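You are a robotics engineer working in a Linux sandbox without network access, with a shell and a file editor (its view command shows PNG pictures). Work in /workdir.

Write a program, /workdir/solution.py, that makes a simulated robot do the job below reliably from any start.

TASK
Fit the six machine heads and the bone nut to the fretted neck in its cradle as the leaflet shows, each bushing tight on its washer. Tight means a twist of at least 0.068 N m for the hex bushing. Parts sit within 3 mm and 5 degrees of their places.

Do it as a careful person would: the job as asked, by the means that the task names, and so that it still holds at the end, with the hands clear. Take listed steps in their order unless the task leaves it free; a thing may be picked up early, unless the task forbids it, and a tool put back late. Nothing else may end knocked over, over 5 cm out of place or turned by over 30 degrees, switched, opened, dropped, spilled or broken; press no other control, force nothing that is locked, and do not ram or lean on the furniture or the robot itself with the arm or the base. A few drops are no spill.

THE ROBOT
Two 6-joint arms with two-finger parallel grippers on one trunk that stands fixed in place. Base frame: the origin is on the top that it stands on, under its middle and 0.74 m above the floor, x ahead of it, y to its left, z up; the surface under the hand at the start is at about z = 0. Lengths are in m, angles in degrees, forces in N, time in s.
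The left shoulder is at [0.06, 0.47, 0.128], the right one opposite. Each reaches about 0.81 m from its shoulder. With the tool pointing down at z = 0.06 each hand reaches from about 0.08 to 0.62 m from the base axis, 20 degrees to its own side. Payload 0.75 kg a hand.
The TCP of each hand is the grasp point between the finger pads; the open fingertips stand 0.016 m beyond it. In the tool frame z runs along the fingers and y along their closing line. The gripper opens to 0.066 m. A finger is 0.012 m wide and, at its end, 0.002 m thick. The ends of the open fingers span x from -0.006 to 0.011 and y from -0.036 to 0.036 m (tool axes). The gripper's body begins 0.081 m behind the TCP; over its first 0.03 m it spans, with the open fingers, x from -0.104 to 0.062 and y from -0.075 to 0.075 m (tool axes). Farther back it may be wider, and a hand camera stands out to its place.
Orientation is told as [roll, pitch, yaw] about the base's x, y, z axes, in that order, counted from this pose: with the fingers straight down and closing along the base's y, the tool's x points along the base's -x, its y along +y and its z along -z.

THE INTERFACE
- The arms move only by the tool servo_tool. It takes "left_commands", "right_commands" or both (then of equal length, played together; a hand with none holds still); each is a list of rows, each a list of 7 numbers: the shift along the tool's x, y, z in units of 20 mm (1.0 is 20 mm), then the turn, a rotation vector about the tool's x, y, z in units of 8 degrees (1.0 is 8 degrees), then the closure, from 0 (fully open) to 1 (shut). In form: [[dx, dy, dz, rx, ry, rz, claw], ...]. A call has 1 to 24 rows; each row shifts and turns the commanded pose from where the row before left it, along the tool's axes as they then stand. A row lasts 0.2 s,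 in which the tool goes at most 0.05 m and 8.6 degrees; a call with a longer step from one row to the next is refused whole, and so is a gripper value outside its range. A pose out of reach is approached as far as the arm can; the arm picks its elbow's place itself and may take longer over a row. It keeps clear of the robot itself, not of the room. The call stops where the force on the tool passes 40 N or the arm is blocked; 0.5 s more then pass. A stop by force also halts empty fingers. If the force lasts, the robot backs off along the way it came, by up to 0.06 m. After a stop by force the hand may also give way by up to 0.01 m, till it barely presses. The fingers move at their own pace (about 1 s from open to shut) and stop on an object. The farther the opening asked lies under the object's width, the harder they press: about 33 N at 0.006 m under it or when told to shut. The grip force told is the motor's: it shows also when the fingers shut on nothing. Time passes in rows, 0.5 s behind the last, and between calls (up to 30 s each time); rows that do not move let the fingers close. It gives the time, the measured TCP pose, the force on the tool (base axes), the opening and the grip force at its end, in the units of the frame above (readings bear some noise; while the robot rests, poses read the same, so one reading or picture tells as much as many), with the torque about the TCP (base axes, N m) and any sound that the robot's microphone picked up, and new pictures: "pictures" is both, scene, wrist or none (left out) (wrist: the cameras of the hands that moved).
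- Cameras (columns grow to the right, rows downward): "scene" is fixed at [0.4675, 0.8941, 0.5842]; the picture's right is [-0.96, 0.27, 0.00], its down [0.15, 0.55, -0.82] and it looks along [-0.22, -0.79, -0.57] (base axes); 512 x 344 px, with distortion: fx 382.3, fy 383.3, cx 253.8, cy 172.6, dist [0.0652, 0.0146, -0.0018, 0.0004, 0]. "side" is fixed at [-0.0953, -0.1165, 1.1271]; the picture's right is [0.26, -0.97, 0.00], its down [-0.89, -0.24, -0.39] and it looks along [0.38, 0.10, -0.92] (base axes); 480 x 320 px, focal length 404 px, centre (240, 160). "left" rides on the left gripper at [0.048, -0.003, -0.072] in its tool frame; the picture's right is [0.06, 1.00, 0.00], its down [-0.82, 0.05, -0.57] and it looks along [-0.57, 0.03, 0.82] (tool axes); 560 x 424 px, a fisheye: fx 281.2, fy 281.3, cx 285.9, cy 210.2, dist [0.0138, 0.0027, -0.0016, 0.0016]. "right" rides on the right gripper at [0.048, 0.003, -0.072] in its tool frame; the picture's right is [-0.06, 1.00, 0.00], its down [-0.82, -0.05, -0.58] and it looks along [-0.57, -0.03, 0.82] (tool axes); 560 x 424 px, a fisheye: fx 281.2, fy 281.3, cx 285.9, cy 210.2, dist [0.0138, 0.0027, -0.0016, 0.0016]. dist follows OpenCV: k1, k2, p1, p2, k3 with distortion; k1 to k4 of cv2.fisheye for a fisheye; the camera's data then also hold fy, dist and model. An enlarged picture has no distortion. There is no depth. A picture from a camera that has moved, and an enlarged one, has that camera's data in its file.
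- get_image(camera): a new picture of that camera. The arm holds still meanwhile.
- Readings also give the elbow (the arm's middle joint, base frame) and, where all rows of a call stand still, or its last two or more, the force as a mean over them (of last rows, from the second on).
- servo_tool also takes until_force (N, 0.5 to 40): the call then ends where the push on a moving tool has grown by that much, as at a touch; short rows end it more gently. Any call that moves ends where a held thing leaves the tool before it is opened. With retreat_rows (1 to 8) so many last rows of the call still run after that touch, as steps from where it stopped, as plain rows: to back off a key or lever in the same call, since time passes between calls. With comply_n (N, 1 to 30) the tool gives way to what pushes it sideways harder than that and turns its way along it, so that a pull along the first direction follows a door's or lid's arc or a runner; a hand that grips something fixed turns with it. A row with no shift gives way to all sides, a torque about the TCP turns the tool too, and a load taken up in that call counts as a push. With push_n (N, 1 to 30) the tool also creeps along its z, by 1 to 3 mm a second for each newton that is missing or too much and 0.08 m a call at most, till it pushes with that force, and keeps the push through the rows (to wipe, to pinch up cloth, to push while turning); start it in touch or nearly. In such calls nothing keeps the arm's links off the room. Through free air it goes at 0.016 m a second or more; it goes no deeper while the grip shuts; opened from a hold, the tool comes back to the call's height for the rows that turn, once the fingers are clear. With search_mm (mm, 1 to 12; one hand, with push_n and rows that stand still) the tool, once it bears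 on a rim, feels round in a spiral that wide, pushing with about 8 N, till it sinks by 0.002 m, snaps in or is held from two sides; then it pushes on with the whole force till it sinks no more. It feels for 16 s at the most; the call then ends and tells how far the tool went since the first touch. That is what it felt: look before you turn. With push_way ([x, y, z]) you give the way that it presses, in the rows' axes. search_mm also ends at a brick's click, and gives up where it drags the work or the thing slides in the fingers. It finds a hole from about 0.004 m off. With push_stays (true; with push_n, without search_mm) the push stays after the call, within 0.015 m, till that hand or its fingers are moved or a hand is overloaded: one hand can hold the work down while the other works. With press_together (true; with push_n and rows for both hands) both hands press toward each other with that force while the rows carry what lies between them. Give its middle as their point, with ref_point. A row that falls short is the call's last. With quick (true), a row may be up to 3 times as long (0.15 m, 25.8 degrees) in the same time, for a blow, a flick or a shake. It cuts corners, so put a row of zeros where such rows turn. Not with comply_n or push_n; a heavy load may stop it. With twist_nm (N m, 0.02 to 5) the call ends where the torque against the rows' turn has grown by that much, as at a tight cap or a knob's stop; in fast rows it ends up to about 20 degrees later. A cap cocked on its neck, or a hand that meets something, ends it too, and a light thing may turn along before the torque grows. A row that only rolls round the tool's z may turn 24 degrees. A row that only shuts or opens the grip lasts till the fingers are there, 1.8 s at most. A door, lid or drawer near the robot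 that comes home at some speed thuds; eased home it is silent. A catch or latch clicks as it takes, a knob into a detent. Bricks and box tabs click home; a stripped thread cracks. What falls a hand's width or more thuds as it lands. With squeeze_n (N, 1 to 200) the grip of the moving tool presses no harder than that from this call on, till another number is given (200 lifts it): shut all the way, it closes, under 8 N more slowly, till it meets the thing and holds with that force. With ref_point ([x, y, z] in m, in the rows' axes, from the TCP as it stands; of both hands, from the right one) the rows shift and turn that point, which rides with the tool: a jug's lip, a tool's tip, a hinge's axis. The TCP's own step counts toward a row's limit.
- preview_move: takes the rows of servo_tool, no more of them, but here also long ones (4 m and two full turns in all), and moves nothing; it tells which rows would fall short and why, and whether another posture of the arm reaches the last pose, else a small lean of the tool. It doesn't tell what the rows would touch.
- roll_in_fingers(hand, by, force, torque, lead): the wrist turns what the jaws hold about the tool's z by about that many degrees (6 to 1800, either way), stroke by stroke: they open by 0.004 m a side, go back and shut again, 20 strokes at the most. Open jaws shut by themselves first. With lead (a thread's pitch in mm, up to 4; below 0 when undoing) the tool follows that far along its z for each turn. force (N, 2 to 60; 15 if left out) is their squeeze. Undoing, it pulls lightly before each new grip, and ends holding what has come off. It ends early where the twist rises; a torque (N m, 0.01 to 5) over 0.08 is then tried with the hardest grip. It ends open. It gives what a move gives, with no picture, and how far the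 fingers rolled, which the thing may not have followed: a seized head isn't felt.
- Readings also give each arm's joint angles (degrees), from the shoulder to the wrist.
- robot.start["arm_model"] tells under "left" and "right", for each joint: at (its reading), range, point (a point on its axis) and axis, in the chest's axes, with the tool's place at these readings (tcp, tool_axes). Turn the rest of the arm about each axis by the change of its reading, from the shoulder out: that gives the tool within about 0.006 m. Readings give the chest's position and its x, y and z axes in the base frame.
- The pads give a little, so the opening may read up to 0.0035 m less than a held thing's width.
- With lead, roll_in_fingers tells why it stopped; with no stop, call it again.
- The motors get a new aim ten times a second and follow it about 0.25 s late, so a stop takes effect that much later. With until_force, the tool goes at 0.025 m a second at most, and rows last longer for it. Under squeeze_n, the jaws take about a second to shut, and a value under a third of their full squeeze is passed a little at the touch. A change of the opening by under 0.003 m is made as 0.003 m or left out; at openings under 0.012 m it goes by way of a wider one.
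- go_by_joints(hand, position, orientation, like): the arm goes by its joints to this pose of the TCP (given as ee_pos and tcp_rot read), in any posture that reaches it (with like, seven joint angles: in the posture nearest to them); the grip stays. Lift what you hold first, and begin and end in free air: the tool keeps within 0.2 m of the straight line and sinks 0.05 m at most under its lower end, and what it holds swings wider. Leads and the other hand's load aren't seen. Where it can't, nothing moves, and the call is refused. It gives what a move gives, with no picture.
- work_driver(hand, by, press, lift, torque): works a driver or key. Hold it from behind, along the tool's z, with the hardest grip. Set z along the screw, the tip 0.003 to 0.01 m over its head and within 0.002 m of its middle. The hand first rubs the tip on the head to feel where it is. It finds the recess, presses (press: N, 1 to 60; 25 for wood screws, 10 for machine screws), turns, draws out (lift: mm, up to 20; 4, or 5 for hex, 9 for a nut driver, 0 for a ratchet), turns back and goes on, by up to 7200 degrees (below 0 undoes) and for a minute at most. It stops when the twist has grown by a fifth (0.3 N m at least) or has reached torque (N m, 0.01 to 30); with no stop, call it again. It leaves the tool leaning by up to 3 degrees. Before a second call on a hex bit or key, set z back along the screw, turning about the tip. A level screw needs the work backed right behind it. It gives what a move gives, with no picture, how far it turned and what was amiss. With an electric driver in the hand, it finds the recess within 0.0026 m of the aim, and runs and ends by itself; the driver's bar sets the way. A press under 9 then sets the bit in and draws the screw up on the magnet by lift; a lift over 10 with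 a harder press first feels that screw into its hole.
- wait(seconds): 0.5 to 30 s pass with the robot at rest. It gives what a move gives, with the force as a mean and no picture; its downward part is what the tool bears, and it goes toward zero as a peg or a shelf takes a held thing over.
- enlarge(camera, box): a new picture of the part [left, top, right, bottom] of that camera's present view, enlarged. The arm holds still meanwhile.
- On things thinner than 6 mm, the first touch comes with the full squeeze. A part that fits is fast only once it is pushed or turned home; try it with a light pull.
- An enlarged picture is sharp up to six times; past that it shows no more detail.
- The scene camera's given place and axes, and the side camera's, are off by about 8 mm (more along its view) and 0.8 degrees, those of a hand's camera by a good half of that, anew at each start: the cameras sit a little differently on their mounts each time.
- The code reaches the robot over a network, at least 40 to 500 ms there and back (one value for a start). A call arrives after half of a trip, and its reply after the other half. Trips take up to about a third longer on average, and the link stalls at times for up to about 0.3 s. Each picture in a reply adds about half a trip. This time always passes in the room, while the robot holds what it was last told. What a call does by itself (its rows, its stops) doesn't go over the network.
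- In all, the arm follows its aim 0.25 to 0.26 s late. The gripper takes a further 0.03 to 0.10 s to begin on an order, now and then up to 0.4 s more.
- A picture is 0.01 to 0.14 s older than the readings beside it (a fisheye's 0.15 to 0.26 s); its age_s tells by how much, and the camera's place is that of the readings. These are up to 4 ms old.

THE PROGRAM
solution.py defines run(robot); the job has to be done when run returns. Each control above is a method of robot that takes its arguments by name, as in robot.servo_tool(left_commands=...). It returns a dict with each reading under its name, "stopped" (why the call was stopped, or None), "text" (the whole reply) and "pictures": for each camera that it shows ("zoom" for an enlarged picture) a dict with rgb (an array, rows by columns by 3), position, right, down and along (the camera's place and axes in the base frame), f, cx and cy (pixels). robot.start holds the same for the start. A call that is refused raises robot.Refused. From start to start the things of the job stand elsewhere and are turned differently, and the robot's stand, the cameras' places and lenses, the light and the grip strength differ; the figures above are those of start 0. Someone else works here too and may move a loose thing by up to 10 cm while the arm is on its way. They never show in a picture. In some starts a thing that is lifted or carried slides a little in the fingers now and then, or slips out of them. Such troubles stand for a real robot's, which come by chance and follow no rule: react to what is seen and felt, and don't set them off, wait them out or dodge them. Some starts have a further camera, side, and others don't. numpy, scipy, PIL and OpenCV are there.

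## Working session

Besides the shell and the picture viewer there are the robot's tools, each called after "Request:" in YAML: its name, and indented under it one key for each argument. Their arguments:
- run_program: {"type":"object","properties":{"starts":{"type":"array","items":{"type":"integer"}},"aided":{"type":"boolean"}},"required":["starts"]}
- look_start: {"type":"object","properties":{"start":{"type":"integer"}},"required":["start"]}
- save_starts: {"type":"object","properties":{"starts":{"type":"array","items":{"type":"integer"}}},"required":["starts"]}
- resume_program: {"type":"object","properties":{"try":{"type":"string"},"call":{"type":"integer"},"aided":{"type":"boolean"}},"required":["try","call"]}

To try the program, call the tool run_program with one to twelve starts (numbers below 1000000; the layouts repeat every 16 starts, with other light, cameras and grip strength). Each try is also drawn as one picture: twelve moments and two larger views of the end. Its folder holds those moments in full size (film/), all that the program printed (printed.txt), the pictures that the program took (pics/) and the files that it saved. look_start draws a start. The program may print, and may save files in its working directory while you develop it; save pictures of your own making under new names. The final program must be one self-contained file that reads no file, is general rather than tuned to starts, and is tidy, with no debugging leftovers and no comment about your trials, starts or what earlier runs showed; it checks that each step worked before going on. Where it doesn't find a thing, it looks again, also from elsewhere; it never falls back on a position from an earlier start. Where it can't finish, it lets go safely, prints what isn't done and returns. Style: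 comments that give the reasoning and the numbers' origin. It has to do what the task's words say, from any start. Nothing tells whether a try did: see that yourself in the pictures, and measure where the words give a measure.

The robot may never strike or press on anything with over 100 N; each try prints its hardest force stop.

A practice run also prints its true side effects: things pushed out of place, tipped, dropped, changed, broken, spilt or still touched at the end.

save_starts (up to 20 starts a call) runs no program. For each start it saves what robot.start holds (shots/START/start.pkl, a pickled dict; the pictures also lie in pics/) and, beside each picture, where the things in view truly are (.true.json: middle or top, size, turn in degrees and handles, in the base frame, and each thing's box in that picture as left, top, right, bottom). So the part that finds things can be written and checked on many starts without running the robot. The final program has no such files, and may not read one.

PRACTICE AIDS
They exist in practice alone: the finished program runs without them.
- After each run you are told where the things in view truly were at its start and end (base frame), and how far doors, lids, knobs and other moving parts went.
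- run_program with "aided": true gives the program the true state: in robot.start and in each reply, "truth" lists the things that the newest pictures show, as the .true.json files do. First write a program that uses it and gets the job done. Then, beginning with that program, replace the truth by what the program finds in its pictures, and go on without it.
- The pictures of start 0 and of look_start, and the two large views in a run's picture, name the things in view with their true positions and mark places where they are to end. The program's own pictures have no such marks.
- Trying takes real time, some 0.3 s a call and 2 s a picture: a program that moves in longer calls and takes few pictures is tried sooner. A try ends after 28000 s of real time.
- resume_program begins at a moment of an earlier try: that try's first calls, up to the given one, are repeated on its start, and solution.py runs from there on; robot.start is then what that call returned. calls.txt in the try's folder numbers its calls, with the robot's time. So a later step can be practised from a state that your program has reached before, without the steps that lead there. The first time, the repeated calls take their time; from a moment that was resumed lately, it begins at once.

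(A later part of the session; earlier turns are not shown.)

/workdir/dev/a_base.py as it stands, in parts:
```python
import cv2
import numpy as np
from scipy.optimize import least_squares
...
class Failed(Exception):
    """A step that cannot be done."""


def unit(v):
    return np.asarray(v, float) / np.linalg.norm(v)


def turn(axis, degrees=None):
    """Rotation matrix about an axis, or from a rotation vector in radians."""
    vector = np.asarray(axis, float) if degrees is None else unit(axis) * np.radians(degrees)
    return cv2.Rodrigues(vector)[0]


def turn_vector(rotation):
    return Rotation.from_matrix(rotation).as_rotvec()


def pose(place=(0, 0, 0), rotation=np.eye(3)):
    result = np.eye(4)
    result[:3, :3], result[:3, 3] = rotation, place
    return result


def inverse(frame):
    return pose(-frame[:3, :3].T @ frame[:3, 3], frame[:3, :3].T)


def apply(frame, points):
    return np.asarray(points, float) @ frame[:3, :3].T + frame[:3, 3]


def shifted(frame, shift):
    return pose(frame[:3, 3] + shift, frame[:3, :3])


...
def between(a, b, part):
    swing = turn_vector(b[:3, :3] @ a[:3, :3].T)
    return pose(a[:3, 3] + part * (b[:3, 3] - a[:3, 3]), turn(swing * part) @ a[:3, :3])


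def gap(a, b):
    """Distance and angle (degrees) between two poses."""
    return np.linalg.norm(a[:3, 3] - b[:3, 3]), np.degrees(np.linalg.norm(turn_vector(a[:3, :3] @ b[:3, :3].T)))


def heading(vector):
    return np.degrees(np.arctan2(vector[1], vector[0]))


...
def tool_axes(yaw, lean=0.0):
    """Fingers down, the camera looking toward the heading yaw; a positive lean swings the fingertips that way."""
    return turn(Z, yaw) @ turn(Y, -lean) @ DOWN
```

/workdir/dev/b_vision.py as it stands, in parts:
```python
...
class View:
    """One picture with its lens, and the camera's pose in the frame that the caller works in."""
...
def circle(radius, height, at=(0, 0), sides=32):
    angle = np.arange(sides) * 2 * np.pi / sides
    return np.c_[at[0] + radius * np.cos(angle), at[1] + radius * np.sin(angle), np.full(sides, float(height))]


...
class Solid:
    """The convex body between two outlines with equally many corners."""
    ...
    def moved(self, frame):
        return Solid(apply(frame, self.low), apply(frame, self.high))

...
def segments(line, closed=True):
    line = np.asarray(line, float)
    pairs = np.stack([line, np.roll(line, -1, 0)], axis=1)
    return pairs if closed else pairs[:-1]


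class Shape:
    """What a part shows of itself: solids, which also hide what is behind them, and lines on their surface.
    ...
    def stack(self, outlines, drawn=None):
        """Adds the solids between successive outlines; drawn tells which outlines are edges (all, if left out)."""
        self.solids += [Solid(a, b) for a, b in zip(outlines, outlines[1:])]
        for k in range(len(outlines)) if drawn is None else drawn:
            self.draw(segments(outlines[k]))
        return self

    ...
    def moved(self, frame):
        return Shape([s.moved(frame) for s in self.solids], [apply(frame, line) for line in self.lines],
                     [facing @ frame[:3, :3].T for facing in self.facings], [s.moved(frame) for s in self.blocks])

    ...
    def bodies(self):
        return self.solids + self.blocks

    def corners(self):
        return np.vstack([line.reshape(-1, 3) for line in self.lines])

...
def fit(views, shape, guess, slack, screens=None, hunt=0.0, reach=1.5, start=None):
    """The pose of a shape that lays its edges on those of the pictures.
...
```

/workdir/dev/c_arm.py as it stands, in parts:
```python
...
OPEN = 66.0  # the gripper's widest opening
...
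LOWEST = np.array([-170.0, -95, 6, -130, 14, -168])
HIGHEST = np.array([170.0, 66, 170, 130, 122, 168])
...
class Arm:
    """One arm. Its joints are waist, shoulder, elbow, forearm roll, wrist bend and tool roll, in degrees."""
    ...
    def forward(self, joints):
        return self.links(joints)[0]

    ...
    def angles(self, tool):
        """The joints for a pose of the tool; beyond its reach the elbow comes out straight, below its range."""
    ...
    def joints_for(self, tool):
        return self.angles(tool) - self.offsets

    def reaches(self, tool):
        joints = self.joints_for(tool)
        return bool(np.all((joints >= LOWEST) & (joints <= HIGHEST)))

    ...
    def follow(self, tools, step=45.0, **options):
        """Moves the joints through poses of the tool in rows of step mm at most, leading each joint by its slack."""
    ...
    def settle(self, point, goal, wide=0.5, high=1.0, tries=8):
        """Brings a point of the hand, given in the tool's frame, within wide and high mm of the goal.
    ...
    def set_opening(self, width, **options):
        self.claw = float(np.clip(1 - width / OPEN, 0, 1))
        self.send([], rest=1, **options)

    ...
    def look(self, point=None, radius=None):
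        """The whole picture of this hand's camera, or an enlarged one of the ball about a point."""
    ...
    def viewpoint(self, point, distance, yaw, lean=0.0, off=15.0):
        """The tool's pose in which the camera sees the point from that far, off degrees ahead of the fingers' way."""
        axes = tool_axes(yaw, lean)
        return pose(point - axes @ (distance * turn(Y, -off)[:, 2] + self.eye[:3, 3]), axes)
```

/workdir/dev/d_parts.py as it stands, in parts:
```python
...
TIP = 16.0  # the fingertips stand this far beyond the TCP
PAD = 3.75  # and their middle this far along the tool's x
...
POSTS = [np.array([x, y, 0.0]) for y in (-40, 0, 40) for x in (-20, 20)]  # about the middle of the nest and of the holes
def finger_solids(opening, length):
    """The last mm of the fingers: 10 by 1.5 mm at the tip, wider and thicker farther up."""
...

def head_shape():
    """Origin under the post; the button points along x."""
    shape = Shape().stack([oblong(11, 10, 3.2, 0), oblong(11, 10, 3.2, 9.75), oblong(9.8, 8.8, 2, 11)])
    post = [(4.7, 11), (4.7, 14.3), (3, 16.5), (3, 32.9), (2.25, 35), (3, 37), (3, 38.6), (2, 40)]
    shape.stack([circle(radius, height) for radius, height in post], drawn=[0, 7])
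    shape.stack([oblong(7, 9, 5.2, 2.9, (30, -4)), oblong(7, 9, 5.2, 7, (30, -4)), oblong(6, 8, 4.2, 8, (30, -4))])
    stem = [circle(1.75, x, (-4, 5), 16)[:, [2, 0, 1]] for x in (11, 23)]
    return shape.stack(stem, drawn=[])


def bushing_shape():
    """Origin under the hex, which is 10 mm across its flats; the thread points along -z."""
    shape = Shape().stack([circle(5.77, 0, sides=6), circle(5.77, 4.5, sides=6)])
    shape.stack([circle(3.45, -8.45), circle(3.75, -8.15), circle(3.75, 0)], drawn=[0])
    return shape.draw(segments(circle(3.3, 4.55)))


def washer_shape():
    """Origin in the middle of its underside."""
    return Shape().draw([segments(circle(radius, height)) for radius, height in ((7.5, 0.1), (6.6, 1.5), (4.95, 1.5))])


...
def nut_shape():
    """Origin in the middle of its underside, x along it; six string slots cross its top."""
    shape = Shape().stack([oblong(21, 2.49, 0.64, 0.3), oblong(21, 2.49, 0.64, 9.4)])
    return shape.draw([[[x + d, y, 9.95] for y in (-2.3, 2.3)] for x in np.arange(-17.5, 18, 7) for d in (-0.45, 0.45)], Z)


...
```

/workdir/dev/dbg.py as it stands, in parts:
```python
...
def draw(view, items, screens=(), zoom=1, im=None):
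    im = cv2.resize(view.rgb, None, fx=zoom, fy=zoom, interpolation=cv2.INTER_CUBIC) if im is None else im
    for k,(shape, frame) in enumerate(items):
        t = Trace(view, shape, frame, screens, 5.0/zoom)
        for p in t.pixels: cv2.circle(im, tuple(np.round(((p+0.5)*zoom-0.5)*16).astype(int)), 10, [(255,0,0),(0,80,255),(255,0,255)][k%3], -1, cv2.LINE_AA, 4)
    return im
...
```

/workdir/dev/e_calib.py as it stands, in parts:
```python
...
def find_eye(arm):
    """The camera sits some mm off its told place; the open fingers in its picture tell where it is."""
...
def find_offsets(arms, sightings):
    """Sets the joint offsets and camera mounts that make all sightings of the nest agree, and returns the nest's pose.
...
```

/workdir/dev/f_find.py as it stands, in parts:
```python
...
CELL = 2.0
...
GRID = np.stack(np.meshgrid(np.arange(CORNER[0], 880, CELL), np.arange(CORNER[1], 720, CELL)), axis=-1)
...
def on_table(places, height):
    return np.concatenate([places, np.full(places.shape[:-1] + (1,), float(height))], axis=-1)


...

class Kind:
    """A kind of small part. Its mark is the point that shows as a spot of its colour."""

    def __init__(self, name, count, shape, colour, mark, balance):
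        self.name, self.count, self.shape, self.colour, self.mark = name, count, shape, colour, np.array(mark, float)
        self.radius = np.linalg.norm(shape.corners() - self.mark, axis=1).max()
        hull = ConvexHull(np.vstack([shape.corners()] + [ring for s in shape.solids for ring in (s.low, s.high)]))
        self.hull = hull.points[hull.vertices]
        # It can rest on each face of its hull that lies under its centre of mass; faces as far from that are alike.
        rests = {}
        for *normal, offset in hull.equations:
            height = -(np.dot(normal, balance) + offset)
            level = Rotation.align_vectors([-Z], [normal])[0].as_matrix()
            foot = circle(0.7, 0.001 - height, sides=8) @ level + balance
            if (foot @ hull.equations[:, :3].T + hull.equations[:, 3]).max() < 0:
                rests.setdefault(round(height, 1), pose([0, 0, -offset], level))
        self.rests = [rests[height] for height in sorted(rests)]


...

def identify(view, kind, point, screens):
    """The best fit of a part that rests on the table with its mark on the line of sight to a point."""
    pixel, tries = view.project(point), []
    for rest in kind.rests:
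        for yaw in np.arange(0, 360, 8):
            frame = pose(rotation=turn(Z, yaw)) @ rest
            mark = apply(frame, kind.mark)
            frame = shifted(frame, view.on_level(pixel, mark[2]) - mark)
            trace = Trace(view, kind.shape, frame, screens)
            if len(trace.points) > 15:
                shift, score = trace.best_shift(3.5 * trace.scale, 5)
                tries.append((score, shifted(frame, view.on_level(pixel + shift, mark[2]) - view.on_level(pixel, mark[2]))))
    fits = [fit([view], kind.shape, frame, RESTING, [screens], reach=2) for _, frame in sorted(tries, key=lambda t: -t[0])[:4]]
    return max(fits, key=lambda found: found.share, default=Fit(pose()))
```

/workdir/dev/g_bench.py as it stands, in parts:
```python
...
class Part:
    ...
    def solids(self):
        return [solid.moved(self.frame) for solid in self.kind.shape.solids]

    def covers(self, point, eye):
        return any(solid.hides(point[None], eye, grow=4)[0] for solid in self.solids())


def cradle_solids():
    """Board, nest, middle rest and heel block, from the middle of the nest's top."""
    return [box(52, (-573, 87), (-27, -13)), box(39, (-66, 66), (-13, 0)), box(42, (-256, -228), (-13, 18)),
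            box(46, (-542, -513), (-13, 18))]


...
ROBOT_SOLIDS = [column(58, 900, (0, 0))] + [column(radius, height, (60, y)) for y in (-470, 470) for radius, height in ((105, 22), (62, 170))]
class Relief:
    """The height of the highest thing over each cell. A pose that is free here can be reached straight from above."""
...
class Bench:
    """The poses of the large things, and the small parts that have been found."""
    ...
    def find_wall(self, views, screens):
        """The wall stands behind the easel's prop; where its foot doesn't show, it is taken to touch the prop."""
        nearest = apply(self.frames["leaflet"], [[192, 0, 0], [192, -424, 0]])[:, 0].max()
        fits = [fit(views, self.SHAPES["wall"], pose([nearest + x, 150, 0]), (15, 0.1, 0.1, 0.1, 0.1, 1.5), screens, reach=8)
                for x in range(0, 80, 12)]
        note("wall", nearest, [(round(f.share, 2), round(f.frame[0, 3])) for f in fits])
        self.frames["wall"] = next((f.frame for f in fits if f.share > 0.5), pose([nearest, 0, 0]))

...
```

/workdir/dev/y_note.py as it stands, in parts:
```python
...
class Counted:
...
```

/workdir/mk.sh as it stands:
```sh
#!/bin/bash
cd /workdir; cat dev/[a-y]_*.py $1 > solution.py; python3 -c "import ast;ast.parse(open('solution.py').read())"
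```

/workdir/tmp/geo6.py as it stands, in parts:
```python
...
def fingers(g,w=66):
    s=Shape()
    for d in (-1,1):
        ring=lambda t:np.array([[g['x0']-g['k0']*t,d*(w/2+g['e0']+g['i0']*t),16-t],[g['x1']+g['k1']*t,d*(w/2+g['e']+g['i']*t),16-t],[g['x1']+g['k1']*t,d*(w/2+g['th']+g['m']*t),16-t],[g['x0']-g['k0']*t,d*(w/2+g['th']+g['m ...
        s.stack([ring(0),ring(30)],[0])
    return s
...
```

```bash
cd /workdir && python3 - <<'E'
p='dev/f_find.py'; s=open(p).read()
old=s[s.index("class Kind"):s.index("def identify")]
new='''class Grip:
    """A way to take a part: hold is the tool's pose in the part's frame, with the spot bite mm up the pads."""

    def __init__(self, spot, closing, approach, bite, width, cost):
        axes = np.array([np.cross(closing, approach), closing, approach]).T
        self.hold = pose(spot - axes @ [PAD, 0, TIP - bite], axes)
        self.spot, self.width, self.gape, self.cost = np.array(spot, float), width, width + 8, cost


class Kind:
    """A kind of small part. Its mark is the point that shows as a spot of its colour."""

    def __init__(self, name, count, shape, colour, mark, balance, grips):
        self.name, self.count, self.shape, self.colour, self.grips = name, count, shape, colour, grips
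        self.mark = np.array(mark, float)
        self.radius = np.linalg.norm(shape.corners() - self.mark, axis=1).max()
        hull = ConvexHull(np.vstack([shape.corners()] + [ring for s in shape.solids for ring in (s.low, s.high)]))
        self.hull = hull.points[hull.vertices]
        # It rests firmly on each face of its hull that lies well under its centre of mass; faces as far from that are alike.
        rests = {}
        for *normal, offset in hull.equations:
            height = -(np.dot(normal, balance) + offset)
            level = Rotation.align_vectors([-Z], [normal])[0].as_matrix()
            foot = circle(0.13 * height, 0.001 - height, sides=8) @ level + balance
            if (foot @ hull.equations[:, :3].T + hull.equations[:, 3]).max() < 0:
                rests.setdefault(round(height, 1), pose([0, 0, -offset], level))
        self.rests = [rests[height] for height in sorted(rests)]


def around(step):
    return [turn(Z, angle)[:, 0] for angle in range(0, 360, step)]


# A head is taken by its post, which leaves the housing free for the pocket.
HEAD = Kind("machine head", 6, head_shape(), "white", (30, -4, 7), (1.5, -0.3, 8), [
    Grip((0, 0, 27), closing, turn(closing, lean) @ -Z, 8, 6, abs(lean) / 30 + 0.5 * max(0, -closing[1]))
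    for closing in around(15) for lean in (0, -15, 15, -30, 30, -45, 45)])
# A bushing is taken by its hex, as deep as the table lets the fingertips go; from end to end it can only be moved.
BUSHING = Kind("bushing", 6, bushing_shape(), "brass", (0, 0, -1), (0, 0, -0.4), [
    Grip((0, 0, 2.25), closing, turn(closing, lean) @ -Z, bite, 11, (3 - bite) / 2)
    for closing in around(30) for lean in (0, 20, 35, 42, 50, 70, 85, 100, 115, 135, 180, -20, -35, -42, -50, -70, -85, -100, -115, -135)
    for bite in (3, 2, 1)] + [
    Grip((0, 0, -2), side * Z, approach, 2.5, 13, 1) for approach in around(15) for side in (-1, 1)])
# The nut is taken by its faces, above the 4 mm that sink into the slot, or by its ends.
NUT = Kind("nut", 1, nut_shape(), "white", (0, 0, 7), (0, 0, 4.9), [
    Grip((0, 0, 8.5), side * Y, turn(Y, lean) @ -Z, 3 - abs(lean) / 12, 5, abs(lean) / 20) for side in (-1, 1) for lean in range(-30, 31, 10)] + [
    Grip((0, 0, 5), side * X, turn(X, lean) @ -Z, bite, 42, 2.5 - bite / 3) for side in (-1, 1) for lean in range(0, 360, 15) for bite in (2.5, 1)])
WASHER = Kind("washer", 6, washer_shape(), "white", (0, 0, 1), (0, 0, 0.7), [
    Grip((0, 0, 0.5), closing, turn(closing, lean) @ -Z, 2.5, 15, abs(lean) / 15) for closing in around(15) for lean in (0, -12, 12, -24, 24)])
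RESTING = (4, 4, 2, 1.5, 1.5, 8)  # how far the guess of a resting part's pose may be off


'''
s=s.replace(old,new)
open(p,'w').write(s)

p='dev/g_bench.py'; s=open(p).read()
old=s[s.index("\n    def covers"):s.index("\n\ndef cradle_solids")]
s=s.replace(old,'')
s=s.replace('''        return [solid.moved(self.frame) for solid in self.kind.shape.solids]''','''        return [solid.moved(self.frame) for solid in self.kind.shape.bodies()]''')
s=s.replace('''        note("wall", nearest, [(round(f.share, 2), round(f.frame[0, 3])) for f in fits])\n''','')
open(p,'w').write(s)
p='dev/d_parts.py'; s=open(p).read()
s=s.replace('''    return Shape().draw([segments(circle(radius, height)) for radius, height in ((7.5, 0.1), (6.6, 1.5), (4.95, 1.5))])''','''    shape = Shape(blocks=[Solid(circle(7.4, 0.1), circle(6.5, 1.4))])
    return shape.draw([segments(circle(radius, height)) for radius, height in ((7.5, 0.1), (6.6, 1.5), (4.95, 1.5))])''')
s=s.replace('''def head_shape():''','''def block_points(xs, ys, zs, step):
    lines = [np.linspace(low, high, 2 + int((high - low) / step)) for low, high in (xs, ys, zs)]
    points = np.stack(np.meshgrid(*lines), axis=-1).reshape(-1, 3)
    return points[((points == points.min(0)) | (points == points.max(0))).any(1)]


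# The rail, the camera, the gripper's motor and the wrist, each with 5 mm to spare.
HAND_BODY = np.vstack([block_points(*spans, 18) for spans in (
    ((-38, 38), (-80, 80), (-103, -68)), ((33, 67), (-20, 20), (-105, -64)), ((-109, -35), (-31, 31), (-140, -90)),
    ((-40, 40), (-40, 40), (-250, -140)))])


@functools.lru_cache(None)
def hand_points(opening):
    """Points all over the hand at a whole number of mm of opening, closer together toward the fingertips."""
    points = [HAND_BODY]
    for up in (0.01, 2, 4, 7, 10, 14, 19, 25, 32, 40, 50, 61, 72):
        for finger in finger_solids(opening, up):
            low, high = finger.high.min(0), finger.high.max(0) + X * up / 7  # the fingers bulge toward the camera
            points.append(block_points(*zip(low, high), 5 + up / 8))
    return np.unique(np.vstack(points), axis=0)


def head_shape():''')
open(p,'w').write(s)
p='dev/a_base.py'; s=open(p).read()
s=s.replace("import cv2\n","import functools\n\nimport cv2\n").replace('''    """A step that cannot be done."""
''','''    """A step that cannot be done."""


class Mishap(Exception):
    """An attempt that went wrong; the step can be tried again."""
''')
open(p,'w').write(s)
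E
cat > dev/h_plan.py <<'E'


# ---------------------------------------------------------------- choosing grips and ways

HOVER = 25.0  # the hand stops this far over its goal to look
PARKED = {"left": pose((330, 470, 230), tool_axes(0)), "right": pose((330, -470, 230), tool_axes(0))}


class Planner:
    """Rates poses of the hands among the things of the bench, leaving out those that are being handled."""

    def __init__(self, bench, arms, without=()):
        self.arms = arms
        solids = ROBOT_SOLIDS + bench.solids(without)
        self.tight, self.wide = Relief(solids, 2.0), Relief(solids, 7.0)

    def cost(self, arm, tool, opening):
        """0 for an easy pose, more near the joints' ends and near things, infinite for one that cannot be had."""
        if tool[2, 2] > -0.55 or abs(tool[2, 1]) > 0.36:  # leaning by over 56 degrees, or by 21 toward a finger
            return np.inf
        joints = arm.joints_for(tool)
        spare = np.minimum(joints - LOWEST, HIGHEST - joints)
        points = apply(tool, hand_points(round(opening)))
        if spare.min() < 0 or self.tight.room(points) < 0.8 or not arm.reaches(shifted(tool, Z * HOVER)):
            return np.inf
        strain = 2 * np.sum(np.maximum(1 - spare / [10, 10, 30, 50, 25, 25], 0))
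        return strain + (self.wide.room(points) < 0.8) + 4 * abs(tool[2, 1]) + 0.5 * (arm.side == "right")

    def costs(self, kind, frame):
        """The cost of each arm with each grip on a part in this pose."""
        return np.array([[self.cost(arm, frame @ grip.hold, grip.gape) + grip.cost / 2 for grip in kind.grips] for arm in self.arms])

    def free_places(self):
        """Bare places with room to put a part down and take it anew: the roomiest for either arm, and one between them."""
        room = cv2.distanceTransform((self.tight.heights == 0).astype(np.uint8), cv2.DIST_L2, 3) * CELL
        places = []
        for middle in ((330, 330), (250, 200), (170, -100)):
            score = np.minimum(room, 75) - 0.2 * np.linalg.norm(GRID - middle, axis=2)
            places.append(on_table(GRID[np.unravel_index(np.argmax(score), score.shape)], 0))
        return places

    def move(self, part, goals):
        """The arm, grip and pose for the part's next move: to one of the goals, or else to a free place on its way."""
        kind = part.kind
        here, there = self.costs(kind, part.frame), np.array([self.costs(kind, goal) for goal in goals])
        goal, arm, grip = np.unravel_index(np.argmin(here + there), there.shape)
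        best = ((here + there).min(), arm, grip, goals[goal])
        if best[0] > 4:
            for place in self.free_places():
                for stop in (pose(place, turn(Z, yaw)) @ rest for rest in kind.rests for yaw in range(0, 360, 30)):
                    costs = self.costs(kind, stop)
                    arm, grip = np.unravel_index(np.argmin(here + costs), costs.shape)
                    total = 2.5 + (here + costs).min() + min((costs + there).min(), 20)
                    best = min(best, (total, arm, grip, stop), key=lambda option: option[0])
        if not np.isfinite(best[0]):
            raise Mishap("no grip reaches a %s" % kind.name)
        note("plan", kind.name, part.frame[:3, 3], "cost", best[0], "direct", (here + there).min(), self.arms[best[1]].side, "grip", best[2])
        return self.arms[best[1]], kind.grips[best[2]], best[3]

    def way(self, arm, goal, points):
        """Poses that take the hand, given by its points, up, across over all things, and down to the goal."""
        def raised(tool, level):
            tool = shifted(tool, Z * max(0, level - apply(tool, points)[:, 2].min()))
            inward = unit((arm.shoulder - tool[:3, 3]) * [1, 1, 0])
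            return next((near for near in (shifted(tool, inward * d) for d in range(0, 200, 10)) if arm.reaches(near)), tool)

        def free(tools):
            joints = [arm.angles(tool) for tool in tools]
            path = np.vstack([np.linspace(a, b, 2 + int(np.abs(a - b).max() / 1.5)) for a, b in zip(joints, joints[1:])])
            return all(self.wide.room(apply(arm.forward(q), points)) > 10 for q in path)

        if gap(arm.tool, goal)[0] < 60 and free([arm.tool, goal]):
            return [goal]
        for level in (55, 75, 95, 130, 180):
            for middle in ([], [pose(arm.shoulder * [1, 0.5, 0] + [270, 0, level + 60], tool_axes(0))]):
                across = [raised(arm.tool, level), *middle, raised(goal, level)]
                if free(across):
                    return across[:1] + across + [goal]  # a row's pause keeps the lagging arm from cutting the corner
        raise Mishap("there is no free way for the %s hand" % arm.side)
E
rm dev/h_job.py; cat > dev/i_hands.py <<'E'


# ---------------------------------------------------------------- looking, taking and putting

# Where the left hand stands to see the table, as x, y, yaw and lean; the later ones look behind what hid something.
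LOOKOUTS = [(400, 120, 0, -5), (180, 60, -30, -10), (230, 330, -20, -10), (400, 400, 0, -10), (540, 380, 0, -5),
            (440, 160, -70, 0), (520, 250, -20, 5), (300, 520, 20, -10), (250, 150, -90, -10), (330, 250, 30, -10), (500, 520, 0, 0)]
# The looks at the nest that tell an arm's errors: distance, yaw from the way that the arm points, lean, angle off the fingers.
NEST_LOOKS = [(200, 0, 0, 15), (200, 0, 25, 30), (200, -70, 0, 15), (200, -90, 25, 30), (330, 0, 0, 50), (200, 80, 25, 30),
              (200, 120, 0, 15), (200, 0, -30, 28)]
LOOSE = (HEAD, BUSHING, NUT)


class Hands:
    def __init__(self, robot):
        self.robot, self.bench = robot, Bench()
        self.left, self.right = self.arms = [Arm(robot, side) for side in ("left", "right")]
        self.held = None  # the part in a hand

    def planner(self, *without):
        return Planner(self.bench, self.arms, (self.held, *without))

    def travel(self, arm, goal, opening=None, without=()):
        """Takes a hand, with what it holds, over everything to a pose; the other arm first gets out of the way."""
        for other in self.arms:
            if other is not arm and goal is not PARKED[arm.side] and gap(other.tool, PARKED[other.side])[0] > 30:
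                self.travel(other, PARKED[other.side])
        points = hand_points(round(max(arm.opening, opening or 0)))
        if self.held:
            points = np.vstack([points, apply(inverse(self.hold), self.held.kind.hull)])
        way = self.planner(*without).way(arm, goal, points)
        if opening is not None:
            arm.claw = 1 - min(opening, OPEN) / OPEN
        self.check(arm, arm.follow(way, rest=1))

    def check(self, arm, stop=None):
        """Raises a mishap if a move was stopped or the part has left the fingers (the pads give by 3.5 mm)."""
        if self.held and arm.opening < max(self.grip.width - 5, 1):
            raise Mishap("the %s slipped from the fingers" % self.held.kind.name)
        if stop:
            raise Mishap("a move was stopped: %s" % stop)

    def lookouts(self):
        """Takes the left hand from lookout to lookout, and gives all pictures so far with what screens them."""
        views, screens = [], []
        for x, y, yaw, lean in LOOKOUTS:
            self.travel(self.left, pose((x, y, 230), tool_axes(yaw, lean)), OPEN)
            views.append(self.left.look())
            screens.append(self.left.screens())
            note("lookout", view=views[-1])
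            yield views, screens

    def find_large(self, names, least):
        for views, screens in self.lookouts():
            if len(views) >= least and self.bench.find_large(views, screens, names):
                return views, screens
        raise Failed("not in sight: " + " or ".join(names))

    def find_parts(self, kinds):
        for views, _ in self.lookouts():
            self.bench.find_parts(self.left, views[-1], kinds)
            if not any(map(self.bench.lacks, kinds)):
                return

    def calibrate(self):
        for arm in self.arms:
            find_eye(arm)
        self.find_large(["nest"], 2)
        sightings, frames, shape = [], self.bench.frames, Bench.SHAPES["nest"]
        for arm in self.arms:
            for distance, yaw, lean, off in NEST_LOOKS:
                middle = frames["nest"][:3, 3]
                bearing = heading(middle - arm.shoulder)
                tool = arm.viewpoint(middle, distance, bearing + yaw, lean, off)
                # A look that is out of reach is swung about the nest, toward the shoulder.
                swung = [pose(middle, turn(turn(Z, bearing) @ Y, -angle)) @ pose(-middle) @ tool for angle in (0, 10, 20, 30)]
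                for tool in [tool for tool in swung if arm.reaches(tool) and tool[2, 3] > 95][:1]:
                    self.travel(arm, tool)
                    view, screens = arm.look(middle, 80), [arm.screens()]
                    found = fit([view], shape, frames["nest"], (10, 10, 10, 4, 4, 4), screens, hunt=30, reach=4)
                    found = fit([view], shape, found.frame, (10, 10, 10, 3, 3, 3), screens)
                    note("nest", arm.side, found.share, found.frame[:3, 3] - middle, gap(found.frame, frames["nest"])[1], view=view, items=[(shape, found.frame)])
                    if found.share > 0.72:
                        sightings.append((arm, arm.joints, inverse(view.frame) @ found.frame))
                        frames["nest"] = find_offsets(self.arms, sightings)
            note("offsets", arm.offsets)
            if sum(sighting[0] is arm for sighting in sightings) < 3:
                raise Failed("the %s camera does not show the nest" % arm.side)

    def see(self, arm, shape, guess, slack, point, radius, without=(), hunt=0.0, reach=1.5):
        """Fits a shape to an enlarged picture of the ball about a point; the fingers and the small parts screen it."""
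        view = arm.look(point, radius)
        parts = [part for part in self.bench.parts if part not in without and np.linalg.norm(part.frame[:3, 3] - point) < radius + 60]
        screens = arm.screens() + [solid for part in parts for solid in part.solids()]
        found = fit([view], shape, guess, slack, [screens], reach=reach)
        if hunt and found.share < 0.85:
            found = max(found, fit([view], shape, guess, slack, [screens], hunt=hunt, reach=reach), key=lambda f: f.share)
        note("see", found.share, found.count, "moved", apply(found.frame, apply(inverse(guess), point)) - point, np.degrees(turn_vector(found.frame[:3, :3] @ guess[:3, :3].T)),
             "sd", np.sqrt(np.diag(found.spread))[:3], view=view, items=[(shape, found.frame)], screens=screens)
        return found

    def see_part(self, arm, part, slack, hunt):
        """Sets a part's pose from a close look, and tells whether it was seen about where it was thought to be."""
        middle = part.kind.hull.min(0) / 2 + part.kind.hull.max(0) / 2
        radius = np.linalg.norm(part.kind.hull - middle, axis=1).max() + hunt / 2 + 1
        found = self.see(arm, part.kind.shape, part.frame, slack, apply(part.frame, middle), radius, [part], hunt)
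        if found.share > 0.65:
            part.frame = found.frame
        return found.share > 0.65

    def see_held(self, arm):
        """Sets how the part lies in the fingers; it may have slid or swung there."""
        self.held.frame = arm.tool @ inverse(self.hold)
        if not self.see_part(arm, self.held, (2, 2, 2, 6, 6, 6), 4):
            raise Mishap("the %s does not show in the fingers" % self.held.kind.name)
        note("in hand", (inverse(self.held.frame) @ arm.tool @ inverse(self.grip.hold))[:3, 3], np.degrees(turn_vector(self.grip.hold[:3, :3].T @ self.held.frame[:3, :3].T @ arm.tool[:3, :3])))
        self.hold = inverse(self.held.frame) @ arm.tool

    def descend(self, arm, tool, point, wide=0.6, high=0.6):
        """Lowers the hand to a pose, with a point of it (in the tool's frame) that close to its place."""
        self.check(arm, arm.follow([between(arm.tool, tool, 0.3), shifted(tool, Z * 4)], step=12))
        arm.settle(point, apply(tool, point) + 3 * Z, 1.0, 1.5)
        ok = arm.settle(point, apply(tool, point), wide, high)
        note("descend", ok, apply(arm.tool, point) - apply(tool, point), gap(arm.tool, tool)[1])

    def rise(self, arm, height=HOVER):
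        self.check(arm, arm.follow([shifted(arm.tool, Z * height * part) for part in (0.15, 0.4, 0.7, 1)]))

    def take(self, arm, part, grip):
        self.travel(arm, shifted(part.frame @ grip.hold, Z * HOVER), grip.gape, [part])
        before = part.frame
        if not self.see_part(arm, part, RESTING, 8):
            self.bench.parts.remove(part)
            raise Mishap("a %s is no longer where it was" % part.kind.name)
        if gap(before, part.frame)[0] > 7 or gap(before, part.frame)[1] > 12:
            raise Mishap("a %s has been moved" % part.kind.name)
        self.descend(arm, part.frame @ grip.hold, apply(inverse(grip.hold), grip.spot))
        self.held, self.grip, self.hold = part, grip, inverse(part.frame) @ arm.tool
        self.hold = self.hold @ pose(Y * apply(inverse(self.hold), grip.spot)[1])  # the closing fingers centre it
        arm.set_opening(0)
        note("gripped", arm.opening, arm.reply[arm.side + "_gripper_force"])
        self.rise(arm)

    def release(self, arm):
        self.held.frame = arm.tool @ inverse(self.hold)
        self.held = None
        arm.set_opening(self.grip.gape)
        self.rise(arm)
E
cat > dev/j_job.py <<'E'


# ---------------------------------------------------------------- the job

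POCKET_DEPTH = 5.4


class Job(Hands):
    def survey(self):
        self.calibrate()
        self.bench.find_wall(*self.find_large(["neck", "strip", "leaflet"], 5))
        self.find_parts(LOOSE)

    def see_nest(self, arm):
        frames = self.bench.frames
        found = self.see(arm, Bench.SHAPES["nest"], frames["nest"], (3, 3, 3, 0.7, 0.7, 0.7), frames["nest"][:3, 3], 70, hunt=8)
        if found.share < 0.6:
            raise Mishap("the nest is not where it was")
        return found.frame

    def set_down(self, arm, stop):
        self.travel(arm, shifted(stop @ self.hold, Z * HOVER))
        self.see_held(arm)
        self.descend(arm, stop @ self.hold, apply(inverse(self.hold), self.grip.spot), 2, 0.6)
        self.release(arm)

    def bring(self, part, goals):
        """Takes a part in a grip that suits one of the goals, if need be after putting it down elsewhere."""
        for _ in range(4):
            arm, grip, goal = self.planner(part).move(part, goals)
            self.take(arm, part, grip)
            if any(goal is one for one in goals):
                return arm, goal
            self.set_down(arm, goal)
        raise Mishap("no grip on a %s suits its place" % part.kind.name)

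    def fit_head(self, part, post):
        seat = pose(post - Z * POCKET_DEPTH, turn(Z, 0 if post[0] > 0 else 180))
        arm, goal = self.bring(part, [self.bench.frames["nest"] @ seat])
        self.travel(arm, shifted(goal @ self.hold, Z * (POCKET_DEPTH + 14)))
        for attempt in range(4):
            self.see_held(arm)
            goal = self.see_nest(arm) @ seat
            tool, foot = goal @ self.hold, inverse(self.hold)[:3, 3]
            self.descend(arm, shifted(tool, Z * (POCKET_DEPTH + 1.5)), foot, 0.35, 1.0)
            start = arm.tool
            arm.follow([shifted(start, -Z * d) for d in (3, 6, 9)])
            left = apply(arm.tool, foot) - goal[:3, 3]
            note("inserted", left, gap(arm.tool, tool)[1], arm.force)
            if left[2] < 2.5:
                break
            self.rise(arm, 12)
        self.release(arm)
        part.frame = goal
        self.see_part(arm, part, (2, 2, 2, 5, 5, 5), 4)
        off = inverse(self.see_nest(arm) @ seat) @ part.frame
        note("SEATED", off[:3, 3], np.degrees(turn_vector(off[:3, :3])))
        part.fitted = True

    def fit_heads(self):
        for post in POSTS:
            self.fit_head(next(part for part in self.bench.parts if part.kind is HEAD and not part.fitted), post)
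E
cat >> dev/y_note.py <<'E'


def checkpoint(job, name):
    arms = [{k: v for k, v in arm.__dict__.items() if k not in ("robot", "reply", "lens")} for arm in job.arms]
    for arm, d in zip(job.arms, arms):
        d["lens"] = {**arm.lens.__dict__, "rgb": None, "blurred": {}, "sloped": {}}
    parts = [{**p.__dict__, "kind": p.kind.name} for p in job.bench.parts]
    extra = {k: v for k, v in job.__dict__.items() if k not in ("robot", "bench", "left", "right", "arms", "held", "grip")}
    pickle.dump((arms, job.bench.frames, parts, extra), open("cp_%s.pkl" % name, "wb"))
    note("CHECKPOINT", name)


def restore(robot, data):
    arms, frames, parts, extra = pickle.loads(data)
    job = Job.__new__(Job)
    job.robot, job.bench, job.held, job.arms = robot, Bench(), None, []
    job.__dict__.update(extra)
    for d in arms:
        arm = Arm.__new__(Arm)
        arm.__dict__.update(d)
        arm.robot, arm.lens = robot, View.__new__(View)
        arm.lens.__dict__.update(d["lens"])
        job.arms.append(arm)
    job.left, job.right = job.arms
    job.bench.frames = frames
    kinds = {k.name: k for k in (HEAD, BUSHING, NUT, WASHER)}
    for d in parts:
        part = Part(None, None)
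        part.__dict__.update({**d, "kind": kinds[d["kind"]]})
        job.bench.parts.append(part)
    return job
E
cat > tmp/exp6.py <<'E'


def run(robot):
    job=Job(Counted(robot))
    try:
        job.survey(); checkpoint(job,'survey')
        job.fit_heads(); checkpoint(job,'heads')
    except (Failed,Mishap) as e: note('FAILED',e); print(e)
E
cat > tmp/plan.py <<'E'
exec(open('/workdir/dev/dbg.py').read())
def note(*a,**k): print('  ',*[round(x,2) if isinstance(x,float) else x for x in a])
print([(k.name,len(k.grips),len(k.rests)) for k in (HEAD,BUSHING,NUT,WASHER)],len(hand_points(20)))
class Rb: pass
for s in (0,1,4,7,9):
    r=Rb(); r.start=pickle.load(open(f'shots/{s}/start.pkl','rb')); job=Job(r)
    fr,parts,_=pickle.load(open(f'runs/011_start{s}/bench.pkl','rb')); K={k.name:k for k in LOOSE}
    job.bench.frames=fr; job.bench.parts=[Part(K[n],f) for n,f in parts]; print(s,fr['nest'][:3,3])
    t0=time.time()
    for p,post in zip([p for p in job.bench.parts if p.kind is HEAD],POSTS):
        g=fr['nest']@pose(post-Z*5.4,turn(Z,0 if post[0]>0 else 180)); arm,grip,goal=job.planner(p).move(p,[g]); 
        pl=job.planner(p); w=pl.way(arm,shifted(p.frame@grip.hold,Z*25),hand_points(14)); p.frame=g
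    fr['neck']=fr['nest']@pose((0,0,5.6))
    for p,post in zip([p for p in job.bench.parts if p.kind is BUSHING],POSTS):
        G=[fr['neck']@pose(post+Z*21,turn(Z,a)) for a in range(0,360,15)]
        try: arm,grip,goal=job.planner(p).move(p,G); T=p.frame@grip.hold; print('      lean',np.degrees(np.arcsin(T[2,[0,1]])),'bite',3-2*grip.cost,'place',np.degrees(np.arcsin((goal@grip.hold)[2,[0,1]])),goal[:3,3])
        except Mishap as e: print(e,p.frame[:3,3])
        p.frame=G[0]
    print(time.time()-t0)
E
python3 tmp/plan.py
```

```text
[('machine head', 168, 4), ('bushing', 768, 3), ('nut', 110, 3), ('washer', 120, 2)] 810
0 [296.77  46.9   27.  ]
   plan machine head [294.4  281.1   -0.04] cost 0.02 direct 0.02 left grip 84
   plan machine head [380.81 211.7    0.57] cost 2.02 direct 2.02 left grip 67
   plan machine head [283.12 234.01  -0.67] cost 0.0 direct 0.0 left grip 63
   plan machine head [196.51 307.46  -0.46] cost 0.31 direct 0.31 left grip 42
   plan machine head [257.91 445.17   0.65] cost 0.47 direct 0.47 left grip 35
   plan machine head [627.57 402.52  -0.24] cost 0.0 direct 0.0 left grip 21
   plan bushing [375.76 318.69   5.54] cost 2.61 direct 2.61 left grip 613
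      lean [-33.35   0.65] bite 2.0 place [50.  0.] [276.86   6.86  53.6 ]
   plan bushing [347.22 349.79   5.8 ] cost 1.0 direct 1.0 left grip 282
      lean [31.26  0.01] bite 3.0 place [-50.   0.] [316.86   6.95  53.6 ]
   plan bushing [643.16 219.78   5.71] cost 4.51 direct inf left grip 295
      lean [-32.11   0.19] bite 2.0 place [-33.75  -0.  ] [330.   330.     4.94]
   plan bushing [611.15 227.17   5.9 ] cost 1.02 direct 1.02 left grip 282
      lean [31.6   0.23] bite 3.0 place [-50.   0.] [316.77  46.95  53.6 ]
   plan bushing [551.09 235.55   5.26] cost 4.01 direct inf left grip 615
      lean [-12.82   0.21] bite 3.0 place [-11.25  -0.  ] [330.   330.     4.94]
   plan bushing [591.47 310.37   4.88] cost 3.08 direct 3.08 left grip 614
      lean [-32.82  -0.09] bite 1.0 place [50.  0.] [316.67  86.95  53.6 ]
23.60573148727417
1 [288.19  47.27  27.  ]
   plan machine head [490.05  82.4    0.04] cost 0.0 direct 0.0 left grip 63
   plan machine head [359.35 283.22  -0.35] cost 0.0 direct 0.0 left grip 35
   plan machine head [589.58 205.96  -0.39] cost 0.5 direct 0.5 left grip 57
   plan machine head [210.06 322.45  -0.27] cost 0.34 direct 0.34 left grip 0
   plan machine head [146.05 217.89  -0.83] cost 0.0 direct 0.0 left grip 42
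   plan machine head [570.43 338.41  -0.35] cost 0.0 direct 0.0 left grip 28
   plan bushing [312.42 429.79   4.94] cost 3.05 direct 3.05 left grip 613
      lean [-31.85  -0.05] bite 2.0 place [50.  0.] [268.08   7.33  53.6 ]
   plan bushing [362.22 422.74   4.99] cost 1.21 direct 1.21 left grip 613
      lean [-31.05   0.04] bite 2.0 place [50.  0.] [308.08   7.22  53.6 ]
   plan bushing [329.5  359.2    4.85] cost 2.53 direct 2.53 left grip 611
      lean [-40.36  -0.04] bite 1.0 place [42.  0.] [268.19  47.33  53.6 ]
   plan bushing [467.52  43.68   5.43] cost 1.59 direct 1.59 left grip 613
      lean [-32.62   0.05] bite 2.0 place [50.  0.] [308.19  47.22  53.6 ]
   plan bushing [304.71 247.28   5.93] cost 0.88 direct 0.88 left grip 282
      lean [31.51 -0.11] bite 3.0 place [-50.   0.] [268.29  87.33  53.6 ]
   plan bushing [120.59  19.36   5.98] cost 1.14 direct 1.14 left grip 282
      lean [32.92 -0.09] bite 3.0 place [-50.   0.] [308.29  87.22  53.6 ]
14.650136947631836
4 [296.92  49.18  27.  ]
   plan machine head [624.06 181.87   0.73] cost 1.0 direct 1.0 left grip 32
   plan machine head [297.76 295.94   0.1 ] cost 0.0 direct 0.0 left grip 0
   plan machine head [294.24 413.89  -0.4 ] cost 0.0 direct 0.0 left grip 70
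   plan machine head [354.35 462.84  -0.5 ] cost 0.0 direct 0.0 left grip 7
   plan machine head [508.81 400.45   1.9 ] cost 0.03 direct 0.03 left grip 42
   plan machine head [657.7  354.48   2.  ] cost 0.51 direct 0.51 left grip 51
   plan bushing [299.66 248.04   4.96] cost 1.51 direct 1.51 left grip 283
      lean [32.89 -0.17] bite 2.0 place [-50.   0.] [277.25   9.02  53.6 ]
   plan bushing [369.15 182.67   6.39] cost 4.03 direct inf left grip 285
      lean [12.98  0.4 ] bite 3.0 place [11.25 -0.  ] [330.   330.     4.94]
   plan bushing [578.92 231.74   4.61] cost 2.24 direct 2.24 left grip 614
      lean [-33.44  -0.01] bite 1.0 place [50.  0.] [276.93  49.02  53.6 ]
   plan bushing [146.67 249.11   5.1 ] cost 1.52 direct 1.52 left grip 283
      lean [32.69  0.22] bite 2.0 place [-50.   0.] [316.92  49.35  53.6 ]
   plan bushing [216.84 336.29   5.03] cost 1.51 direct 1.51 left grip 283
      lean [30.81 -0.12] bite 2.0 place [-50.   0.] [276.6   89.02  53.6 ]
   plan bushing [ 508.33 -102.76    5.88] cost 6.02 direct inf right grip 291
      lean [-16.94   0.25] bite 3.0 place [-18.75  -0.  ] [ 166.   -100.      4.94]
23.173719882965088
7 [303.35  48.95  27.  ]
   plan machine head [325.16 225.15   0.05] cost 0.0 direct 0.0 left grip 84
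   plan machine head [343.66 278.39   0.04] cost 0.0 direct 0.0 left grip 42
   plan machine head [413.45 450.76  -0.01] cost 0.0 direct 0.0 left grip 63
   plan machine head [164.58 232.67  -0.07] cost 0.0 direct 0.0 left grip 70
   plan machine head [213.4  398.84  -0.39] cost 0.73 direct 0.73 left grip 72
   plan machine head [553.88 428.74   0.17] cost 0.01 direct 0.01 left grip 77
   plan bushing [509.71  71.18   5.17] cost 1.85 direct 1.85 left grip 613
      lean [-32.69  -0.15] bite 2.0 place [50.  0.] [283.72   8.77  53.6 ]
no grip reaches a bushing [661.55 137.59   4.97]
   plan bushing [187.1   31.26   5.52] cost 4.01 direct inf left grip 615
      lean [-12.97   0.17] bite 3.0 place [-11.25  -0.  ] [330.   330.     4.94]
   plan bushing [110.   311.91   5.49] cost 4.4 direct inf left grip 621
      lean [17.26  0.1 ] bite 3.0 place [18.75 -0.  ] [330.   330.     4.94]
   plan bushing [238.19 447.38   5.52] cost 4.13 direct inf left grip 621
      lean [17.26 -0.26] bite 3.0 place [18.75 -0.  ] [330.   330.     4.94]
   plan bushing [585.97 292.97   5.13] cost 1.53 direct 1.53 left grip 283
      lean [32.8   0.38] bite 2.0 place [-50.   0.] [322.99  89.13  53.6 ]
29.70932412147522
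9 [298.09  45.19  27.  ]
   plan machine head [328.08 272.56  -0.06] cost 0.0 direct 0.0 left grip 70
   plan machine head [339.43 192.3    0.66] cost 0.01 direct 0.01 left grip 63
   plan machine head [332.3  332.02   0.  ] cost 0.0 direct 0.0 left grip 49
   plan machine head [233.82 361.26   0.57] cost 0.4 direct 0.4 left grip 0
   plan machine head [491.19 421.93  -0.17] cost 0.0 direct 0.0 left grip 84
   plan machine head [254.   252.01  -0.16] cost 0.0 direct 0.0 left grip 42
   plan bushing [313.04 458.13   5.13] cost 1.52 direct 1.52 left grip 283
      lean [30.81  0.33] bite 2.0 place [-50.   0.] [277.9    5.29  53.6 ]
no grip reaches a bushing [690.04 276.31   5.55]
   plan bushing [140.54  16.21   6.  ] cost 5.16 direct inf left grip 291
      lean [-17.81   0.49] bite 3.0 place [-18.75  -0.  ] [330.   330.     4.94]
   plan bushing [523.98 465.21   5.31] cost 0.96 direct 0.96 left grip 613
      lean [-31.41  -0.38] bite 2.0 place [50.  0.] [318.09  45.09  53.6 ]
   plan bushing [556.6  239.47   4.06] cost 3.73 direct inf left grip 618
      lean [3.81 0.38] bite 3.0 place [ 3.75 -0.  ] [330.   330.     4.94]
   plan bushing [502.25 -61.99   5.8 ] cost 4.27 direct inf right grip 291
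      lean [-18.68   0.15] bite 3.0 place [-18.75  -0.  ] [ 164.   -100.      4.94]
32.67221474647522
```

```bash
cd /workdir && ./mk.sh tmp/exp6.py
```

```text
(no output)
```

Request:
run_program:
  starts: [8,10,11]

```text
start 8: the program ran to its end; ended at 141 s after 101 calls; force stops 0; side effects: none; picture: runs/012_start8/film.png
truly, at the start (base frame, m): fretted maple neck middle [0.41, -0.144, 0.014], turned -91.0 degrees; slotted bone nut middle [0.506, 0.047, 0.005], turned -102.0 degrees; machine head middle [0.374, 0.557, 0.02], turned 63.0 degrees; dished washer middle [0.457, 0.455, 0.018], turned -90.0 degrees; machine head middle [0.32, 0.285, 0.02], turned 98.0 degrees; dished washer middle [0.457, 0.421, 0.018], turned -90.0 degrees; machine head middle [0.451, 0.568, 0.02], turned -84.0 degrees; dished washer middle [0.457, 0.387, 0.018], turned -90.0 degrees; machine head middle [0.323, 0.391, 0.02], turned -13.0 degrees; dished washer middle [0.457, 0.353, 0.018], turned -90.0 degrees; machine head middle [0.174, 0.527, 0.02], turned -179.0 degrees; dished washer middle [0.457, 0.319, 0.018], turned -90.0 degrees; machine head middle [0.242, 0.292, 0.02], turned -15.0 degrees; dished washer middle [0.457, 0.285, 0.018], turned -90.0 degrees; hex bushing middle [0.573, 0.386, 0.005], turned -92.0 degrees; hex bushing middle [0.554, 0.526, 0.005], turned 46.0 degrees
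truly, at the end (base frame, m): fretted maple neck middle [0.41, -0.144, 0.014], turned -91.0 degrees; slotted bone nut middle [0.506, 0.047, 0.005], turned -102.0 degrees; machine head middle [0.374, 0.557, 0.02], turned 63.0 degrees; dished washer middle [0.457, 0.455, 0.018], turned -90.0 degrees; machine head middle [0.264, 0.109, 0.042], turned 89.0 degrees; dished washer middle [0.457, 0.421, 0.018], turned -90.0 degrees; machine head middle [0.451, 0.568, 0.02], turned -84.0 degrees; dished washer middle [0.457, 0.387, 0.018], turned -90.0 degrees; machine head middle [0.341, 0.455, 0.02], turned -8.0 degrees; dished washer middle [0.457, 0.353, 0.018], turned -90.0 degrees; machine head middle [0.174, 0.527, 0.02], turned -179.0 degrees; dished washer middle [0.457, 0.319, 0.018], turned -90.0 degrees; machine head middle [0.242, 0.292, 0.02], turned -15.0 degrees; dished washer middle [0.457, 0.285, 0.018], turned -90.0 degrees; hex bushing middle [0.573, 0.386, 0.005], turned -92.0 degrees; hex bushing middle [0.554, 0.526, 0.005], turned 46.0 degrees
a machine head is no longer where it was

start 10: the program ran to its end; ended at 309 s after 199 calls; force stops 1, the hardest at 47 N; side effects: tuned neck leaflet is still touched; picture: runs/012_start10/film.png
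truly, at the start (base frame, m): fretted maple neck middle [0.413, -0.172, 0.014], turned -90.0 degrees; slotted bone nut middle [0.481, 0.099, 0.005], turned 9.0 degrees; machine head middle [0.382, 0.274, 0.02], turned -160.0 degrees; dished washer middle [0.453, 0.392, 0.018], turned -96.0 degrees; machine head middle [0.384, 0.388, 0.02], turned -175.0 degrees; dished washer middle [0.449, 0.359, 0.018], turned -96.0 degrees; machine head middle [0.289, 0.353, 0.02], turned 115.0 degrees; dished washer middle [0.446, 0.325, 0.018], turned -96.0 degrees; machine head middle [0.314, 0.414, 0.02], turned 88.0 degrees; dished washer middle [0.442, 0.291, 0.018], turned -96.0 degrees; machine head middle [0.59, 0.473, 0.02], turned -166.0 degrees; dished washer middle [0.439, 0.257, 0.018], turned -96.0 degrees; machine head middle [0.673, 0.245, 0.02], turned 29.0 degrees; dished washer middle [0.436, 0.223, 0.018], turned -96.0 degrees; hex bushing middle [0.482, 0.474, 0.005], turned -19.0 degrees; hex bushing middle [0.342, 0.327, 0.005], turned 151.0 degrees
truly, at the end (base frame, m): fretted maple neck middle [0.413, -0.172, 0.014], turned -90.0 degrees; slotted bone nut middle [0.481, 0.099, 0.005], turned 9.0 degrees; machine head middle [0.264, 0.059, 0.042], turned 89.0 degrees; dished washer middle [0.453, 0.392, 0.018], turned -96.0 degrees; machine head middle [0.33, 0.096, 0.042], turned -92.0 degrees; dished washer middle [0.449, 0.359, 0.018], turned -96.0 degrees; machine head middle [0.264, 0.099, 0.042], turned 90.0 degrees; dished washer middle [0.446, 0.325, 0.018], turned -96.0 degrees; machine head middle [0.33, 0.056, 0.042], turned -90.0 degrees; dished washer middle [0.442, 0.291, 0.018], turned -96.0 degrees; machine head middle [0.59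, 0.473, 0.02], turned -166.0 degrees; dished washer middle [0.439, 0.257, 0.018], turned -96.0 degrees; machine head middle [0.673, 0.245, 0.02], turned 29.0 degrees; dished washer middle [0.436, 0.223, 0.018], turned -96.0 degrees; hex bushing middle [0.482, 0.474, 0.005], turned -19.0 degrees; hex bushing middle [0.342, 0.327, 0.005], turned 151.0 degrees
a move was stopped: stopped in row 12 (left hand): the force on the tool passed its limit at 47 N (the readings are from after the stop); the commanded pose is now the measured one

start 11: the program ran to its end; ended at 135 s after 85 calls; force stops 0; side effects: none; picture: runs/012_start11/film.png
truly, at the start (base frame, m): fretted maple neck middle [0.424, -0.229, 0.014], turned -91.0 degrees; slotted bone nut middle [0.492, -0.109, 0.005], turned -160.0 degrees; machine head middle [0.293, 0.189, 0.02], turned -93.0 degrees; dished washer middle [0.426, 0.312, 0.018], turned -82.0 degrees; machine head middle [0.581, 0.421, 0.02], turned 153.0 degrees; dished washer middle [0.431, 0.278, 0.018], turned -82.0 degrees; machine head middle [0.14, 0.13, 0.02], turned 143.0 degrees; dished washer middle [0.436, 0.245, 0.018], turned -82.0 degrees; machine head middle [0.296, 0.297, 0.02], turned 72.0 degrees; dished washer middle [0.441, 0.211, 0.018], turned -82.0 degrees; machine head middle [0.352, 0.363, 0.02], turned 42.0 degrees; dished washer middle [0.446, 0.177, 0.018], turned -82.0 degrees; machine head middle [0.116, 0.253, 0.02], turned -116.0 degrees; dished washer middle [0.451, 0.144, 0.018], turned -82.0 degrees; hex bushing middle [0.375, 0.422, 0.005], turned 130.0 degrees; hex bushing middle [0.506, -0.038, 0.005], turned 108.0 degrees
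truly, at the end (base frame, m): fretted maple neck middle [0.424, -0.229, 0.014], turned -91.0 degrees; slotted bone nut middle [0.492, -0.109, 0.005], turned -160.0 degrees; machine head middle [0.242, 0.175, 0.02], turned -98.0 degrees; dished washer middle [0.426, 0.312, 0.018], turned -82.0 degrees; machine head middle [0.581, 0.421, 0.02], turned 153.0 degrees; dished washer middle [0.431, 0.278, 0.018], turned -82.0 degrees; machine head middle [0.14, 0.13, 0.02], turned 143.0 degrees; dished washer middle [0.436, 0.245, 0.018], turned -82.0 degrees; machine head middle [0.296, 0.297, 0.02], turned 72.0 degrees; dished washer middle [0.441, 0.211, 0.018], turned -82.0 degrees; machine head middle [0.352, 0.363, 0.02], turned 42.0 degrees; dished washer middle [0.446, 0.177, 0.018], turned -82.0 degrees; machine head middle [0.116, 0.253, 0.02], turned -116.0 degrees; dished washer middle [0.451, 0.144, 0.018], turned -82.0 degrees; hex bushing middle [0.5, 0.084, 0.005], turned 30.0 degrees; hex bushing middle [0.506, -0.038, 0.005], turned 108.0 degrees
a machine head is no longer where it was
```

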